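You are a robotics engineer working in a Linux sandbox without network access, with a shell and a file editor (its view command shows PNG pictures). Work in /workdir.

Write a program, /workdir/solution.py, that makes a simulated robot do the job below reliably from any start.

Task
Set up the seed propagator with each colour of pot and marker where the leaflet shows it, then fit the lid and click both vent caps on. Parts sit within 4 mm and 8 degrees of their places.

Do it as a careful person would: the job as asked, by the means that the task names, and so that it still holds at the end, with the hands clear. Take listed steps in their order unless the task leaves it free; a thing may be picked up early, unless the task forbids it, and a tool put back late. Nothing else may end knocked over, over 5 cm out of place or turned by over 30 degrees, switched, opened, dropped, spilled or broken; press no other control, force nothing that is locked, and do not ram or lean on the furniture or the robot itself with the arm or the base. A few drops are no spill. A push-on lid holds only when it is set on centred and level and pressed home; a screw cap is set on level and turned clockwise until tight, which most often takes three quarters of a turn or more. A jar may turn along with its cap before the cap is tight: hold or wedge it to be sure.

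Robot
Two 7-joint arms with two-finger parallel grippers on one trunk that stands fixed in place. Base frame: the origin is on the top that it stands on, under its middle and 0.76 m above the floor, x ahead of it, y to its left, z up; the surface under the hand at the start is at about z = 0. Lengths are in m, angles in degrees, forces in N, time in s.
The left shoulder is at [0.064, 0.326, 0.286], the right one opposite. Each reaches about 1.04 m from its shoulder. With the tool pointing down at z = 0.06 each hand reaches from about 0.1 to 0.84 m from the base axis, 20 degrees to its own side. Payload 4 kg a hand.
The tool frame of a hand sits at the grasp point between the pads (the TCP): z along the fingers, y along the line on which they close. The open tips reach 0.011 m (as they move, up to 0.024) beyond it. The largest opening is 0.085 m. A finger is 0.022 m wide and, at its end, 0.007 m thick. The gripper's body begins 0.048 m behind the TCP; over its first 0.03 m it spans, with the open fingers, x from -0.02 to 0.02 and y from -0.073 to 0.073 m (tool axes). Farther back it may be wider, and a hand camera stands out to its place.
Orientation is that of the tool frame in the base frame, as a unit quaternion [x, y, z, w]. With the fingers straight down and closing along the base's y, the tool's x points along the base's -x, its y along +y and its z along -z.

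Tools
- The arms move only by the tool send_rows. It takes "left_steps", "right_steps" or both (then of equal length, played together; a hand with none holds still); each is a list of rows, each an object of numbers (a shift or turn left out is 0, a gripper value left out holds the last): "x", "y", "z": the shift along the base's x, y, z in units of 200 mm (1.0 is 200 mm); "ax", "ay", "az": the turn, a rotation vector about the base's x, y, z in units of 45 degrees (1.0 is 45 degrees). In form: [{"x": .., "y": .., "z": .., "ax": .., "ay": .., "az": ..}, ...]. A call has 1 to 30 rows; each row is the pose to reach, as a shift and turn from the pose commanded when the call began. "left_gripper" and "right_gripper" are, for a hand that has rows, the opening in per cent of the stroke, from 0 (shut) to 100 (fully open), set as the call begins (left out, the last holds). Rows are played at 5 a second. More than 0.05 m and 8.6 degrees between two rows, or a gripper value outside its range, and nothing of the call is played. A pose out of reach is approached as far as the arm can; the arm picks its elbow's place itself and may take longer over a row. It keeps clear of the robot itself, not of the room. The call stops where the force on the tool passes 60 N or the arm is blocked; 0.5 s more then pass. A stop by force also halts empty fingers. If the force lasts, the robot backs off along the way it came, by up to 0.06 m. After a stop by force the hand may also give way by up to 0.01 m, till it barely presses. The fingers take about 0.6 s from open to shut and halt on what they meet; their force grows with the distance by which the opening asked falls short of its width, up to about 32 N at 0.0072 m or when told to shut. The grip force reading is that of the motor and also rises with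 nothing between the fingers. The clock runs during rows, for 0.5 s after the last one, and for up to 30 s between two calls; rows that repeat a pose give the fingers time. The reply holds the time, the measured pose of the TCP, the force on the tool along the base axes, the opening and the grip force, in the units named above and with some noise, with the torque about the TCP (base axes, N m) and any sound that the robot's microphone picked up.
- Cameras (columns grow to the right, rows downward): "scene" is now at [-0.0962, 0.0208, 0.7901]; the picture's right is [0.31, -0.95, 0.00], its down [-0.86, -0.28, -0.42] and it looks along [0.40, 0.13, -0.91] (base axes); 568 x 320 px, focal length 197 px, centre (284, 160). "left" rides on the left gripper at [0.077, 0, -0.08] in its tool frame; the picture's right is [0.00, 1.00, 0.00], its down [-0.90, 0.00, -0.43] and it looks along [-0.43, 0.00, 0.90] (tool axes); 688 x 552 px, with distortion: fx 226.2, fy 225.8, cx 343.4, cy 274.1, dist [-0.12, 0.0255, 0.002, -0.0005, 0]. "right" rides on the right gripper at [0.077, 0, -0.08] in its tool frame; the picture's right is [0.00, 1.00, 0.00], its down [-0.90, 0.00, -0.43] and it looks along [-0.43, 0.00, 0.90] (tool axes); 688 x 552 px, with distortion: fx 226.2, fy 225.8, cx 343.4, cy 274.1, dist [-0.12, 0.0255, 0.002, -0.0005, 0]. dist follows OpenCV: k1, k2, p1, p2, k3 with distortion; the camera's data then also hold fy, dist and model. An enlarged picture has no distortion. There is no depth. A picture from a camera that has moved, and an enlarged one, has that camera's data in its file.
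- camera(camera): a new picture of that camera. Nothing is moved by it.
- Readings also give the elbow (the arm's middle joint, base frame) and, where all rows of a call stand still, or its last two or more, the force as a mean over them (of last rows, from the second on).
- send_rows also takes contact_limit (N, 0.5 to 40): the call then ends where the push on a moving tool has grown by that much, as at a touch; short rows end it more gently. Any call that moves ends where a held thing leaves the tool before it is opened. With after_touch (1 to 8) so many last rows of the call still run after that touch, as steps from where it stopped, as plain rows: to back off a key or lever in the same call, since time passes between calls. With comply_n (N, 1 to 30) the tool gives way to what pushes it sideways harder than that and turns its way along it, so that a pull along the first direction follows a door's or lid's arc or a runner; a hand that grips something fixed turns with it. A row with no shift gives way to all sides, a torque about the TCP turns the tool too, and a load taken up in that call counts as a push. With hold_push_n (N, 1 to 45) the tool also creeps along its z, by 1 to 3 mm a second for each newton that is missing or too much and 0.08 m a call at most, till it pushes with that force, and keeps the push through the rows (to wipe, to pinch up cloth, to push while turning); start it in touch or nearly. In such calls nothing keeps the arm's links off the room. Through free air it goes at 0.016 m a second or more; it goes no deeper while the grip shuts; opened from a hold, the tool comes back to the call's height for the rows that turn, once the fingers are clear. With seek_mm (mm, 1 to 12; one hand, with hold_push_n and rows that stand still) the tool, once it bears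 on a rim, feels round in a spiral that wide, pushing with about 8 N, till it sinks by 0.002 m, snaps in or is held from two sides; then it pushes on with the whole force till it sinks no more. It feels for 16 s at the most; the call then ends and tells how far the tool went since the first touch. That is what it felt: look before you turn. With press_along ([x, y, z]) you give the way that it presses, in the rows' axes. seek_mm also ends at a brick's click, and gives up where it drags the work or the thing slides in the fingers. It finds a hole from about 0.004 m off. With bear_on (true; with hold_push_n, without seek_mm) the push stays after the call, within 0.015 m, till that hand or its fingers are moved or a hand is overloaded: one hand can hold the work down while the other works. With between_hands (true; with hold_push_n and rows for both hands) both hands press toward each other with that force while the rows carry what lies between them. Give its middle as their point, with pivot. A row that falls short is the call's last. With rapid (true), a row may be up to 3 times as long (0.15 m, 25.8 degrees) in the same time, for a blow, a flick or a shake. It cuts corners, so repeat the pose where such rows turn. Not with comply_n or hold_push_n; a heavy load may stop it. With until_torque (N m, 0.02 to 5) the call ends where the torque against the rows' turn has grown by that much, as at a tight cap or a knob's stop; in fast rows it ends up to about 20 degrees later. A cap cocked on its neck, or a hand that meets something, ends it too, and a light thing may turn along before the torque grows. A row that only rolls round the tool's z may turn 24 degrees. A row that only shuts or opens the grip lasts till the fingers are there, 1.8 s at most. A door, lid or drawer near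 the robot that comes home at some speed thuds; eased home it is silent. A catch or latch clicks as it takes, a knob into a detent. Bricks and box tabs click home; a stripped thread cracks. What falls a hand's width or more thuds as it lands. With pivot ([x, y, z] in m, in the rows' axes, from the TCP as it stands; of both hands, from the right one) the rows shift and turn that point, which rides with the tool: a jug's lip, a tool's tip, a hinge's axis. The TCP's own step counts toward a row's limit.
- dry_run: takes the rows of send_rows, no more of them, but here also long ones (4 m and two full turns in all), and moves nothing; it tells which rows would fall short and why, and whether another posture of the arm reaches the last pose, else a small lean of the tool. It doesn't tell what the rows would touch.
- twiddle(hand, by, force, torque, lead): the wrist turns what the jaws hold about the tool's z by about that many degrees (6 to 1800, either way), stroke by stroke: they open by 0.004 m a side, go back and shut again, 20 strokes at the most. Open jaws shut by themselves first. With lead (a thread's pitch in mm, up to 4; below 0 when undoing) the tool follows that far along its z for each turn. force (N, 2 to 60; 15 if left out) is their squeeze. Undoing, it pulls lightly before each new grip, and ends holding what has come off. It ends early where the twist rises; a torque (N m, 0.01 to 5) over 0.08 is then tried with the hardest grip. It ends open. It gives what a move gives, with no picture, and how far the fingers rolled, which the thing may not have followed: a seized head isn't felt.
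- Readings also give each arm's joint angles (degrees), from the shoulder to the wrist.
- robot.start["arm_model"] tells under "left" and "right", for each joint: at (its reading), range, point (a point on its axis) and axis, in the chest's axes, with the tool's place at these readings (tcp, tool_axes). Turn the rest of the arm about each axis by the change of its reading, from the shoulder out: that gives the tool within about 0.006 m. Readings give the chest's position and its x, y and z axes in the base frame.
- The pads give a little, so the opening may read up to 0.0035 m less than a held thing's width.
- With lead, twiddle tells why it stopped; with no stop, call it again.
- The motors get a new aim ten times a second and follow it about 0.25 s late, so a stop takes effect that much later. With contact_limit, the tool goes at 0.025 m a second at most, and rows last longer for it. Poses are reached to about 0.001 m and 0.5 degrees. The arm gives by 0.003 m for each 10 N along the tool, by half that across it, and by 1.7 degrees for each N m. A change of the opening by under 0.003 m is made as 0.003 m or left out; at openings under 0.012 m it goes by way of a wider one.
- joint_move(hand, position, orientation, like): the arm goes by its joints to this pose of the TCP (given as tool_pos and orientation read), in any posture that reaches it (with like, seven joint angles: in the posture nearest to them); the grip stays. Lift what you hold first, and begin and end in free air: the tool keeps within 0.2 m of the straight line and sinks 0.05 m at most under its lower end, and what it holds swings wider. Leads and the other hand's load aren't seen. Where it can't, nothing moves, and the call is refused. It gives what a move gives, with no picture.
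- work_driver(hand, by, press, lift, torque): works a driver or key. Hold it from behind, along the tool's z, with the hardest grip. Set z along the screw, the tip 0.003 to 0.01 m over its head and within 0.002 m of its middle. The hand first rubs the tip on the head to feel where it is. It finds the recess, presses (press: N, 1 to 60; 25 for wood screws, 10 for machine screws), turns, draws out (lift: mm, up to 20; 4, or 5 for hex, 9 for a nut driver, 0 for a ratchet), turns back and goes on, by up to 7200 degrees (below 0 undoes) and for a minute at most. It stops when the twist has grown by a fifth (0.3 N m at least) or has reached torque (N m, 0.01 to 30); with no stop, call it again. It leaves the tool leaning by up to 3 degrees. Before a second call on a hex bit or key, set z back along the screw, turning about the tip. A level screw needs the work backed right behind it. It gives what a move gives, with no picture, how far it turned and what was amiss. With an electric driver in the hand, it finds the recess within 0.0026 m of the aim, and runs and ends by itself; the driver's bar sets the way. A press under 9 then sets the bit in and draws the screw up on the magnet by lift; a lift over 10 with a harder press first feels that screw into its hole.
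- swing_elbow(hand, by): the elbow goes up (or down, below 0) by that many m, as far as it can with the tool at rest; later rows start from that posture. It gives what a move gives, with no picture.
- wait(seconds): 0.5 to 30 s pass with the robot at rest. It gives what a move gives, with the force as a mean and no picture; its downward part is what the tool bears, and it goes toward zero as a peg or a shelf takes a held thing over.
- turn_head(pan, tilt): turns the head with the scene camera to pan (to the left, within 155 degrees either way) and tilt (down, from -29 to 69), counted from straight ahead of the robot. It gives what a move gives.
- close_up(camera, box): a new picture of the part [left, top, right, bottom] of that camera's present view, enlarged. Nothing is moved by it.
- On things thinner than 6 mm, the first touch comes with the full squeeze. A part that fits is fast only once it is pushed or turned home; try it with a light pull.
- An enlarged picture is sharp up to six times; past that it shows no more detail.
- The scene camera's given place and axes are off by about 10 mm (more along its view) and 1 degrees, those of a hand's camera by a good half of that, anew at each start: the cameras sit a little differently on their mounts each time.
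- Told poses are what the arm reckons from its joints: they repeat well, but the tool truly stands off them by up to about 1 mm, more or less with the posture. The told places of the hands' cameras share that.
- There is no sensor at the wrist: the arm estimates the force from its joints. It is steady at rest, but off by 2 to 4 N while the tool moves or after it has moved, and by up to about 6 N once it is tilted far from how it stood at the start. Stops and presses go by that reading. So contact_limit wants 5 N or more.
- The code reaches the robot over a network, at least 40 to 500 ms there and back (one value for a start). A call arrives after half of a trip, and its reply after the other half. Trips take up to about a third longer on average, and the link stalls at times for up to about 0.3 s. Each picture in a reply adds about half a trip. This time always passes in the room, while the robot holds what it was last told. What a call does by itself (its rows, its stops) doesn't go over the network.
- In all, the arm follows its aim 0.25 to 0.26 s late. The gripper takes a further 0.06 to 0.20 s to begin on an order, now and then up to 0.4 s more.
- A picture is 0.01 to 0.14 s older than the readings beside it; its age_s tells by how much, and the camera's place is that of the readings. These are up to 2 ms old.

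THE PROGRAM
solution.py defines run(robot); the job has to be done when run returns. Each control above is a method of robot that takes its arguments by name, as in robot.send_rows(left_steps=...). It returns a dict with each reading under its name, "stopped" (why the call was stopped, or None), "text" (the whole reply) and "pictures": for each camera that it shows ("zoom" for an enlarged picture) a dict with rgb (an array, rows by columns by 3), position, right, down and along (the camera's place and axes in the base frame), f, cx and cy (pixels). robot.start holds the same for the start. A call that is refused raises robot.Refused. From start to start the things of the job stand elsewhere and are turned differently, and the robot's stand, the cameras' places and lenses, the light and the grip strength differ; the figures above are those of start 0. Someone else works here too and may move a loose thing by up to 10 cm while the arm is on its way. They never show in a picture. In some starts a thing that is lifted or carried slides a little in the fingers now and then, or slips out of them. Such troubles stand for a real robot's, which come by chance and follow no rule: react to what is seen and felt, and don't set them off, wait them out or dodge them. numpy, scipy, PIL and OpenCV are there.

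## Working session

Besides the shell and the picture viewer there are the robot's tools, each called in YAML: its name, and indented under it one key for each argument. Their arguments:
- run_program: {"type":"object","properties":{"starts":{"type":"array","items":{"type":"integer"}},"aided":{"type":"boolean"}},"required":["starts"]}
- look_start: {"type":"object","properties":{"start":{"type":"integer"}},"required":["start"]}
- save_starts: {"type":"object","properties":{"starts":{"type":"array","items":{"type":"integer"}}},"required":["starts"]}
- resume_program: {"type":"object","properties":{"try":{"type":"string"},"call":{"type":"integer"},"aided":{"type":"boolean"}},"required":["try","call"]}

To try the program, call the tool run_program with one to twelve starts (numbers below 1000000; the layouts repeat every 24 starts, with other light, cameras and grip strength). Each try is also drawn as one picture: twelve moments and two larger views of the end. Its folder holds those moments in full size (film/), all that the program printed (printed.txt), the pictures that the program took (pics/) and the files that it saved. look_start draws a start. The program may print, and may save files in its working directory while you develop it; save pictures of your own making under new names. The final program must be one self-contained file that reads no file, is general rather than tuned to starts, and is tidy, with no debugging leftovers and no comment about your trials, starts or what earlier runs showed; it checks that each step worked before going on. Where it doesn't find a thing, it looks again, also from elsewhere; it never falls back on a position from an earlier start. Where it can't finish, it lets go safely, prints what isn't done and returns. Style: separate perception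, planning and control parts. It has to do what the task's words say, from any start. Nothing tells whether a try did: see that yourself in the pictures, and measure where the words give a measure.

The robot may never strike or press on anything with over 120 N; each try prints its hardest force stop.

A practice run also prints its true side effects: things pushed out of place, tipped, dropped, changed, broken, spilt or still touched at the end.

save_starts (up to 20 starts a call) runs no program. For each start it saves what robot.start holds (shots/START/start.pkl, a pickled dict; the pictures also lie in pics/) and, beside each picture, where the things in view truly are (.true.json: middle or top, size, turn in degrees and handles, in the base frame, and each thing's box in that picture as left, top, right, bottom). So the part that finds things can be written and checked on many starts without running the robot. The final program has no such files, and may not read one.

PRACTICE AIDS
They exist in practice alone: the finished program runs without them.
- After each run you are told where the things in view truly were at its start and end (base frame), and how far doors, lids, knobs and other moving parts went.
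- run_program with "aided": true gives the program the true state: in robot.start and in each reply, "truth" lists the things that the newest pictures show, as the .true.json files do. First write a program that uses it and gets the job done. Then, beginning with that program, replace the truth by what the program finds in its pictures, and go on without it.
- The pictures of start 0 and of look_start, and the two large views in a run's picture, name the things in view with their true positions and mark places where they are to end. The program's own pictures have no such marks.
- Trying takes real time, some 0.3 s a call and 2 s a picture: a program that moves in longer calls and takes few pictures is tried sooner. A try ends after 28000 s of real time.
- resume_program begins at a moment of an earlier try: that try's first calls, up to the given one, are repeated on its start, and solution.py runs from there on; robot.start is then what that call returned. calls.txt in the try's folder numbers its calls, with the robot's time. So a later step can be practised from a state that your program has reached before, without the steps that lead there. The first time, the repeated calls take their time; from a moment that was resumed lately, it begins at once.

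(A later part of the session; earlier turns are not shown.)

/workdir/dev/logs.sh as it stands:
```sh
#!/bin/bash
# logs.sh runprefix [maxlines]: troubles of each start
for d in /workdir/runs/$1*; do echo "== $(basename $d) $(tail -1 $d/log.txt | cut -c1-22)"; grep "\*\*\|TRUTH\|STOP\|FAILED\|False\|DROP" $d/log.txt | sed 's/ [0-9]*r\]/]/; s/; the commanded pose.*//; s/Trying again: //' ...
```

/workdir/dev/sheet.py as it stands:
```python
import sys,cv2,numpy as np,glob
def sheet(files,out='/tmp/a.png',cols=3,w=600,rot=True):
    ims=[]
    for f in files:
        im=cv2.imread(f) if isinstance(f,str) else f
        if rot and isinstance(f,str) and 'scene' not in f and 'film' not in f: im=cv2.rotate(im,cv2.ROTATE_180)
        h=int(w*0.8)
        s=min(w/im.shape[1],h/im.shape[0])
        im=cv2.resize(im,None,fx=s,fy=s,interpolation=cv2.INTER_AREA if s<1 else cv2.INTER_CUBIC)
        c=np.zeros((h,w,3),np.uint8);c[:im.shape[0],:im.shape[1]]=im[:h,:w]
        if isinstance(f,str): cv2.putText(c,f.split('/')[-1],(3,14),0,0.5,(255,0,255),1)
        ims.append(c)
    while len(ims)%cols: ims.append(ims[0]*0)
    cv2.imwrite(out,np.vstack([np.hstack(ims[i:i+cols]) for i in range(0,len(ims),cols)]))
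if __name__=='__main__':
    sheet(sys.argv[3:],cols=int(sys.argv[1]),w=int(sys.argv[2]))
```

```bash
cd /workdir; dev/logs.sh 013 9; grep -A16 -m1 "take yellow marker" runs/013_start76/log.txt | cut -c1-170
```

```text
== 013_start73 [656 1373s 1584r] ** D
[103 244s]   TRUTH moved blue pot [0.186, 0.332, 0.027] -> [0.24, 0.375, 0.027] 0
[106 248s]   locate blue pot False q0.09 t0.00 n223 err [-53.9 -43.2   0.2] tilt 0.6/0
[106 248s] ** the blue pot is not where it was.
[218 466s] ** the yellow marker does not stay lined up with its place.
[221 471s]   held FAILED 0.7395833333333334 err [ 1.  -0.8 -7.2] tilt 0.3/6 yaw 84.4/-96.0
[221 471s] ** the yellow marker cannot be made out in the hand.
[224 474s]   held FAILED 0.6841085271317828 err [ 1.1 -0.9 -7.6] tilt 0.2/6 yaw 84.4/-96.0
[224 474s] ** the yellow marker cannot be made out in the hand.
[227 478s]   held FAILED 0.7131782945736433 err [ 1.1 -0.9 -7.6] tilt 0.2/6 yaw 84.4/-96.0
== 013_start75 [452 739s 893r] ** Don
[97 183s] ** joint_move was refused: it found no way there; nothing moved.
[98 185s] ** joint_move was refused: it found no way there; nothing moved.
[108 200s] ** no clear way for the right arm.
[109 206s] ** no clear way for the right arm.
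[110 212s] ** no clear way for the right arm.
[143 271s]   locate base False q0.69 t0.65 n360 err [-0.7 -0.1  0.5] tilt 0.0/0 yaw -93.2/-93.0
[143 271s] ** the base is not where it was.
[253 447s] ** the white marker does not sit right.
[328 550s]   locate base False q0.72 t0.67 n360 err [-1.3 -1.9  0.2] tilt 0.0/0 yaw -93.1/-93.0
== 013_start76 [449 801s 973r] ** Not
[99 201s]   TRUTH moved yellow pot [0.246, 0.441, 0.027] -> [0.279, 0.493, 0.027] 0
[100 201s]   locate yellow pot False q0.14 t0.01 n242 err [-33.3 -56.2   0.1] tilt 1.1/0
[102 204s] ** the yellow pot has moved.
[164 308s] ** the white pot is not where it was.
[231 407s]   held FAILED 0.7894736842105263 err [ 1.   0.2 -8.6] tilt 0.2/6 yaw 92.0/-88.0
[231 407s] ** the yellow marker cannot be made out in the hand.
[242 422s] ** the yellow marker does not go down into its place.
[253 436s] ** the yellow marker does not go down into its place.
[264 451s] ** the yellow marker does not go down into its place.
== 013_start77 [568 1049s 1279r] ** D
[258 470s] ** the yellow marker does not stay lined up with its place.
[269 486s] ** the yellow marker does not go down into its place.
[274 501s]   held FAILED 0.7318982387475539 err [-1.8  0.1 -5.4] tilt 0.2/7 yaw -87.8/92.0
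[274 501s] ** the yellow marker cannot be made out in the hand.
[285 518s] ** the yellow marker does not go down into its place.
[288 521s]   held FAILED 0.6976744186046512 err [-1.8  0.6 -6.4] tilt 0.2/7 yaw -87.8/92.0
[288 521s] ** the yellow marker cannot be made out in the hand.
[309 569s] ** the yellow marker does not go down into its place.
[309 569s] ** Putting off the yellow marker.
== 013_start78 [416 642s 793r] ** Don
[22 36s] calibrate left False [0. 0. 0. 0. 0. 0.] err [  3.9 -23.9  -0.1] tilt 0.0/0 yaw -88.0/-88.0
[199 325s] ** the yellow marker is not where it was.
[416 642s] ** Done: pots, markers, lid and both vent caps are fitted.
== 013_start80 [646 1123s 1326r] ** D
[88 160s]   STOP send_rows stopped in row 5 (left hand): the held thing left the tool
[88 160s] ** the yellow pot is not between the fingers.
[89 162s]   TRUTH moved yellow pot [0.262, 0.449, 0.032] -> [0.264, 0.455, 0.026] 83
[178 334s]   locate white pot False q0.76 t0.05 n148 err [1.2 0.1 0.1] tilt 0.0/0
[180 336s] ** the white pot has moved.
[193 369s]   locate white pot False q0.90 t0.01 n149 err [-0.2 -0.5  0.5] tilt 0.0/0
[195 372s] ** the white pot has moved.
[208 405s]   locate white pot False q0.83 t0.01 n148 err [ 0.  -0.7  0.1] tilt 0.0/0
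[210 408s] ** the white pot has moved.
== 013_start84 [552 882s 1089r] ** Do
[209 323s] ** the yellow marker does not stay lined up with its place.
[212 326s]   held FAILED 0.7129277566539923 err [-1.8 -0.6 -8.7] tilt 0.1/5 yaw 92.0/-89.0
[212 326s] ** the yellow marker cannot be made out in the hand.
[215 328s]   held FAILED 0.7129277566539923 err [-1.6 -0.5 -8.8] tilt 0.1/5 yaw 92.0/-89.0
[215 328s] ** the yellow marker cannot be made out in the hand.
[226 341s] ** the yellow marker does not go down into its place.
[230 354s]   held FAILED 0.6081330868761553 err [-0.1  1.3 -8.1] tilt 0.2/5 yaw -88.4/90.0
[230 354s] ** the yellow marker cannot be made out in the hand.
[233 356s]   held FAILED 0.6434108527131783 err [-0.1  1.2 -8.2] tilt 0.2/5 yaw -87.9/91.0
== 013_start85 [115 265s 250r] ** Not
[23 46s] calibrate left False [0. 0. 0. 0. 0. 0.] err [18.1  2.2 -8.4] tilt 0.0/0 yaw -89.9/-90.0
[41 89s] calibrate left False [0. 0. 0. 0. 0. 0.] err [18.3  2.6 -8.7] tilt 0.0/0 yaw -89.9/-90.0
[59 132s] calibrate left False [0. 0. 0. 0. 0. 0.] err [18.2  2.4 -8.5] tilt 0.0/0 yaw -89.9/-90.0
[77 175s] calibrate left False [0. 0. 0. 0. 0. 0.] err [18.4  2.4 -8.2] tilt 0.0/0 yaw -89.9/-90.0
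[95 217s] calibrate left False [0. 0. 0. 0. 0. 0.] err [18.3  2.2 -8.5] tilt 0.0/0 yaw -89.9/-90.0
[113 260s] calibrate left False [0. 0. 0. 0. 0. 0.] err [18.2  2.4 -8.4] tilt 0.0/0 yaw -89.9/-90.0
[113 260s] ** Stopped: a step failed again and again.
[115 265s] ** Not done: red pot, white pot, blue pot, yellow pot, red marker, white marker, blue marker, yellow marker, lid, vent cap 1, vent cap 2.
[210 378s 417r] take yellow marker to base [327.8  39.4  16.3]
[214 385s 423r]   locate yellow marker True q0.98 t0.97 n120 err [-0.9 -0.6 -1.4] tilt 0.0/0 yaw 90.0/-90.0
[217 390s 428r]   locate yellow marker True q0.98 t0.89 n122 err [-0.4 -0.5 -0.6] tilt 0.0/0 yaw 89.8/-90.0
[218 392s 430r]   seize left lean 0 tool tilt 0 open 38.0 N 26.4
[223 399s 441r]   held q0.83 t0.56 n114 fits 13 change [-0.3  5.8  1.6  6.7 -0.3  0.2] err [-1.8  0.2  1. ] tilt 6.8/0 yaw 92.2/-88.0
[224 399s 442r]   locate base True q0.98 t0.97 n381 err [ 0.5 -0.3  0.6] tilt 0.0/0 yaw -87.8/-88.0
[227 403s 447r]   held q0.76 t0.61 n114 fits 13 change [-0.1 -3.4 -8.8 -1.2 -0.2  0.1] err [ 1.1 -0.3 -8.7] tilt 1.1/7 yaw 92.4/-88.0
[228 403s 449r]   locate base True q0.97 t0.97 n358 err [ 0.5 -0.4  0.3] tilt 0.0/0 yaw -87.9/-88.0
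[231 407s 453r]   held FAILED 0.7894736842105263 err [ 1.   0.2 -8.6] tilt 0.2/6 yaw 92.0/-88.0
[231 407s 453r] ** Trying again: the yellow marker cannot be made out in the hand.
[234 410s 458r]   held q0.79 t0.46 n121 fits 13 change [ 0.2  0.   0.9  0.  -0.1  0.2] err [ 1.  -0.7 -8. ] tilt 0.1/6 yaw 92.2/-88.0
[235 410s 459r]   locate base True q0.98 t0.98 n369 err [ 0.3 -0.2  0.5] tilt 0.0/0 yaw -87.9/-88.0
[238 414s 465r]   held q0.74 t0.51 n110 fits 13 change [-0.4 -0.1  0.3  0.4 -0.  -0.1] err [ 0.9 -0.2 -7.2] tilt 0.4/6 yaw 92.1/-88.0
[239 416s 467r]   near [ 0.2 -0.4 19.7 -0.  -0.4  0.1]
[241 420s 474r]   push 10  [ 0.2 -0.2  7.5  0.  -0.1  0.2] [0.4, 2.0, 11.9]
[242 422s 476r] ** Trying again: the yellow marker does not go down into its place.
[245 424s 480r]   held q0.78 t0.49 n121 fits 13 change [-0.  -0.3  0.2  0.3 -0.   0.3] err [ 0.9 -0.7 -6.8] tilt 0.2/6 yaw 92.6/-88.0
```

```bash
cd /workdir; python3 dev/show.py 013_start76,223,"yellow marker" 013_start76,227,"yellow marker" 013_start80,193,"white pot" 013_start75,143,base 013_start85,20,base 013_start85,12,base
```

```text
013_start76 223 yellow marker 0.77 108 [327.5  39.2 129.6] 1.6153375371118524 [0.328, 0.039, 0.13]
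013_start76 227 yellow marker 0.77 108 [329.   39.6 131.1] 3.083341451852349 [0.329, 0.04, 0.13]
013_start80 193 white pot 0.91 148 [157.8 364.5  27.5] 0.0 [0.158, 0.365, 0.027]
013_start75 143 base 0.68 360 [292.3   0.9  17.5] 0.0 [0.293, 0.001, 0.017]
013_start85 20 base 0.24 780 [311.6 -10.7   9.7] 0.024068721015172136 [0.295, -0.01, 0.017]
013_start85 9 base 0.42 759 [294.3  -9.6  14.6] 0.0 [0.295, -0.01, 0.017]
```

View /tmp/a.png

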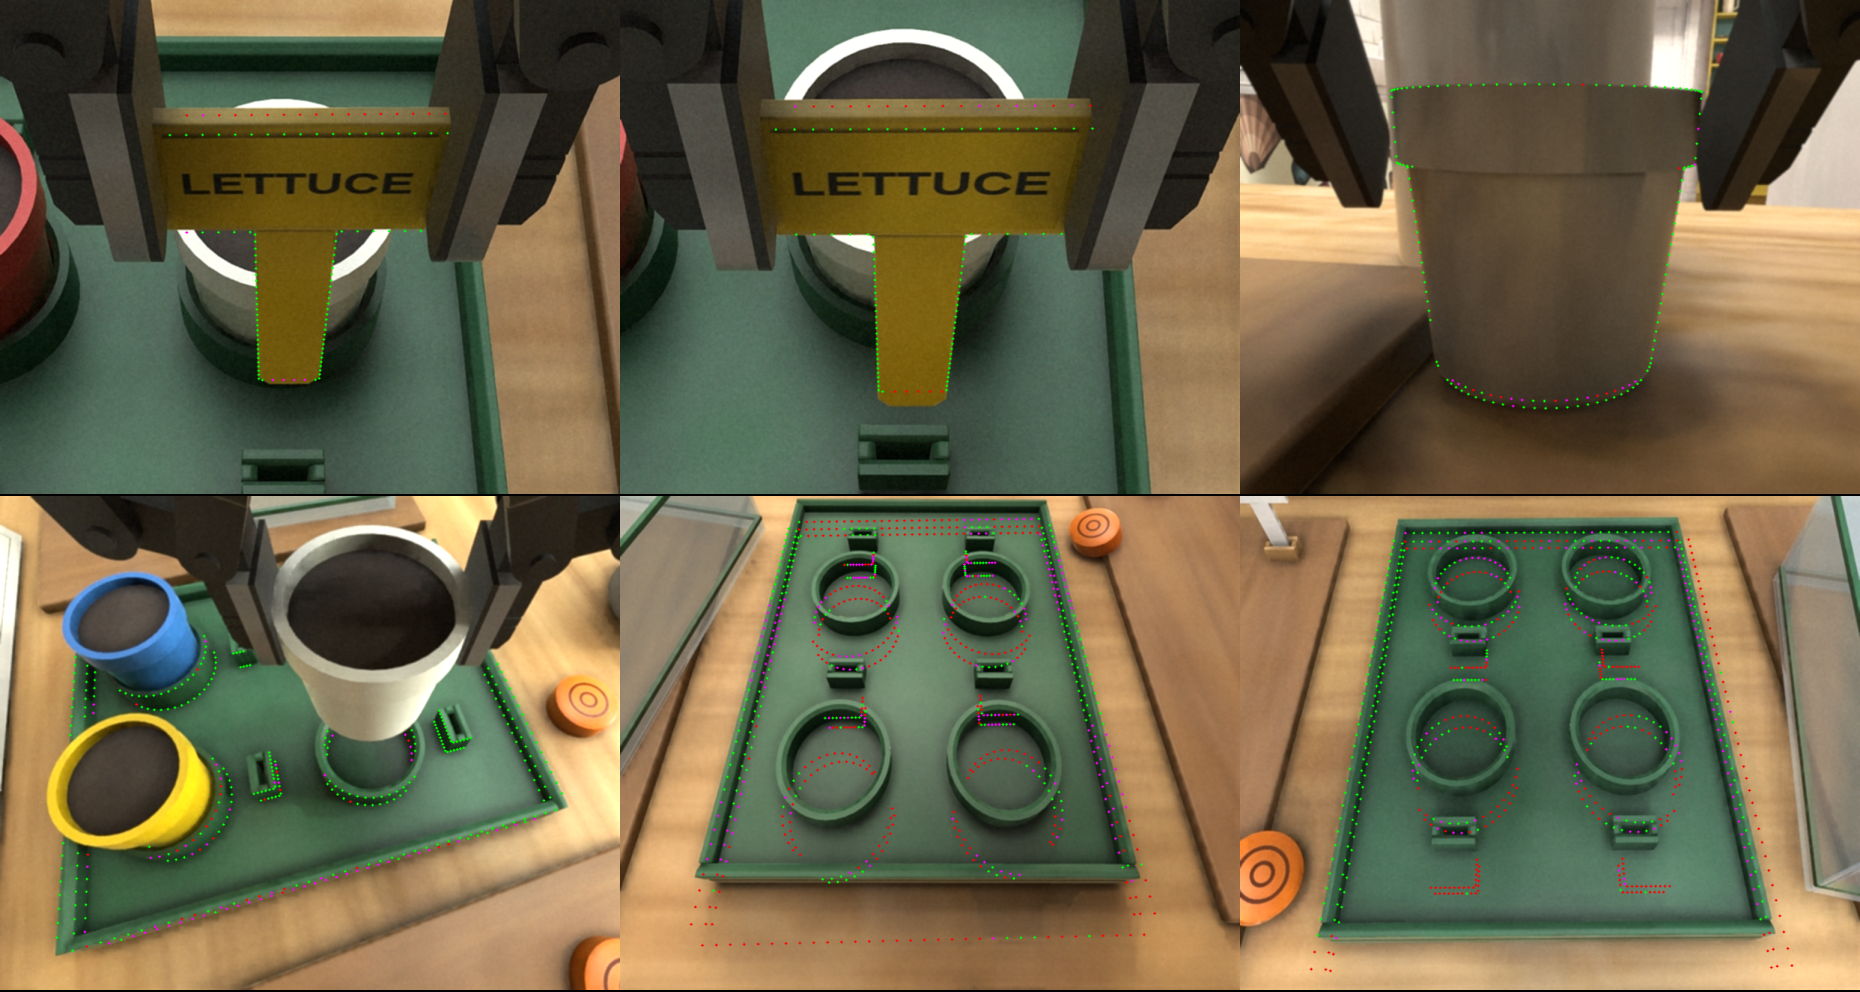

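```bash
cd /workdir; grep -h "^\[.*calibrate" runs/013*/log.txt | grep True | cut -c1-130; awk -F'[][ ]' '$2>=84 && $2<=120' runs/013_start75/log.txt | cut -c1-150; for k in 73 75 76 77 80 84; do grep "\*\*\|TRUTH\|STOP\|FAILED\|False" runs/013_start$k/log.txt | grep -v "yellow marker\|held FAILED" | sed 's/ [0-9]*r\]/]/; s/; the commanded pose.*//; s/Trying again: //' | cut -c1-130 | tail -n +3 | tail -8; done
```

```text
[27 64s 61r] calibrate left True [  3.3   1.4 -11.6   0.2   0.3   0. ] err [-0.9 -0.3  0.3] tilt 0.0/0 yaw 84.4/85.0
[40 96s 87r] calibrate right True [-0.5  0.4 -5.1 -0.1  0.1  0.5] err [ 0.6  0.4 -0.1] tilt 0.0/0 yaw 84.6/85.0
[18 32s 32r] calibrate left True [ 2.8  3.5 -2.4 -0.3 -0.4  0.1] err [-0.7 -0.1  0.3] tilt 0.0/0 yaw -93.2/-93.0
[32 61s 57r] calibrate right True [ 5.9  2.5 -9.5 -0.4 -0.3 -0.3] err [ 0.2 -1.6 -0.3] tilt 0.0/0 yaw -93.1/-93.0
[41 91s 96r] calibrate left True [  4.6   3.7 -14.   -0.6  -0.1   0.1] err [ 0.2 -0.4  0.2] tilt 0.0/0 yaw -87.9/-88.0
[54 119s 120r] calibrate right True [-7.3  4.9  0.6  0.1 -0.1  0.6] err [ 0.5 -1.6  0.2] tilt 0.0/0 yaw -87.1/-88.0
[20 43s 40r] calibrate left True [ 2.3 -5.4 -6.1 -0.1 -0.3 -0.2] err [0.8 1.  0. ] tilt 0.0/0 yaw -88.0/-88.0
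[32 73s 67r] calibrate right True [-1.4 -3.1 18.6  0.1  0.2 -0.3] err [0.7 0.6 0.2] tilt 0.0/0 yaw -87.6/-88.0
[40 74s 73r] calibrate left True [-2.2 -2.2 -4.8 -0.1  0.3  0.3] err [ 0.4 -0.3 -0.1] tilt 0.0/0 yaw -88.0/-88.0
[55 105s 101r] calibrate right True [ 2.9  5.5 -2.5 -0.2 -0.  -0.1] err [-0.5 -0.4 -0.1] tilt 0.0/0 yaw -87.4/-88.0
[24 39s 41r] calibrate left True [ 1.8 -2.8  1.1  0.4 -0.3 -0.3] err [0.3 0.6 0.1] tilt 0.0/0 yaw -84.2/-84.0
[38 66s 65r] calibrate right True [-5.2 -5.4  3.  -0.4  0.3 -0.2] err [ 0.7  2.4 -0.5] tilt 0.0/0 yaw -84.1/-84.0
[24 37s 41r] calibrate left True [ 0.1  1.8  1.9  0.2 -0.4  0.1] err [-1.1 -0.4  0.1] tilt 0.0/0 yaw -88.8/-89.0
[38 66s 66r] calibrate right True [-3.8  3.8  4.6  0.8  0.1  0.3] err [-2.1 -0.8  0.1] tilt 0.0/0 yaw -88.1/-89.0
[85 157s 182r]   held q0.98 t0.87 n222 fits 1 change [-0.2 -0.1  0.2  0.   0.2 -0. ] err [-0.3  0.3  0.9] tilt 0.2/0
[86 158s 184r]   near [-0.4 -0.4 22.1  0.2  0.1  0.3]
[88 164s 189r]   push 10  [ 0.3 -0.2 -0.1  0.   0.   0.3] [-2.2, 3.3, 9.9]
[91 167s 193r]   locate yellow pot True q0.99 t0.91 n194 err [-0.1  0.2  0.5] tilt 0.0/0
[91 167s 193r] PLACED yellow pot 0.6 mm 0.0 deg
[91 167s 193r] take blue pot to base [363.7 -47.2  16.6]
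[97 183s 205r] ** Trying again: joint_move was refused: it found no way there; nothing moved.
[97 183s 206r] take blue pot to base [363.7 -47.2  16.6]
[98 185s 208r] ** Trying again: joint_move was refused: it found no way there; nothing moved.
[98 185s 208r] take blue pot to base [363.7 -47.2  16.6]
[102 190s 213r]   locate blue pot True q0.94 t0.86 n190 err [ 0.8 -1.3 -0.4] tilt 0.0/0
[105 196s 217r]   locate blue pot True q0.97 t0.79 n207 err [ 0.4 -1.2 -0.2] tilt 0.0/0
[106 197s 219r]   seize right lean -15 tool tilt 15 open 54.3 N 30.2
[108 200s 227r] ** Trying again: no clear way for the right arm.
[109 206s 237r] ** Trying again: no clear way for the right arm.
[110 212s 248r] ** Trying again: no clear way for the right arm.
[117 233s 276r]   held q0.97 t0.83 n187 fits 1 change [ 0.4 -0.4  0.2  0.   0.1 -0. ] err [ 0.5 -1.9  0.3] tilt 0.1/0
[118 233s 277r]   locate base True q0.97 t0.95 n626 err [ 0.3 -2.1 -0.4] tilt 0.0/0 yaw -93.2/-93.0
[106 248s] ** the blue pot is not where it was.
[656 1373s] ** Done: pots, markers, lid and both vent caps are fitted.
[108 200s] ** no clear way for the right arm.
[109 206s] ** no clear way for the right arm.
[110 212s] ** no clear way for the right arm.
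[143 271s]   locate base False q0.69 t0.65 n360 err [-0.7 -0.1  0.5] tilt 0.0/0 yaw -93.2/-93.0
[143 271s] ** the base is not where it was.
[253 447s] ** the white marker does not sit right.
[328 550s]   locate base False q0.72 t0.67 n360 err [-1.3 -1.9  0.2] tilt 0.0/0 yaw -93.1/-93.0
[452 739s] ** Done: pots, markers, lid and both vent caps are fitted.
[102 204s] ** the yellow pot has moved.
[164 308s] ** the white pot is not where it was.
[325 552s]   locate white marker False q1.00 t0.24 n120 err [-0.7 -0.4 -0.5] tilt 0.0/0 yaw 89.7/-90.0
[327 555s] ** the white marker has moved.
[342 581s]   locate white marker False q0.99 t0.29 n120 err [-0.7 -0.2 -0.3] tilt 0.0/0 yaw 89.7/-90.0
[344 584s] ** the white marker has moved.
[447 789s] ** Stopped: not all parts could be fitted.
[453 857s] ** joint_move was refused: it found no way there; nothing moved.
[554 1022s]   TRUTH moved lid [0.268, 0.109, 0.08] -> [0.269, 0.109, 0.084] 1
[555 1025s]   TRUTH moved lid [0.269, 0.109, 0.084] -> [0.269, 0.109, 0.08] 0
[568 1049s] ** Done: pots, markers, lid and both vent caps are fitted.
[195 372s] ** the white pot has moved.
[208 405s]   locate white pot False q0.83 t0.01 n148 err [ 0.  -0.7  0.1] tilt 0.0/0
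[210 408s] ** the white pot has moved.
[223 437s]   locate white pot False q0.89 t0.00 n149 err [-0.3 -0.6  0.6] tilt 0.0/0
[225 440s] ** the white pot has moved.
[472 841s]   STOP joint_move stopped (left hand): the held thing left the tool
[528 946s]   STOP send_rows stopped in row 8 (left hand): it sank and bears again, or is held from two sides
[646 1123s] ** Done: pots, markers, lid and both vent caps are fitted.
[552 882s] ** Done: pots, markers, lid and both vent caps are fitted.
```

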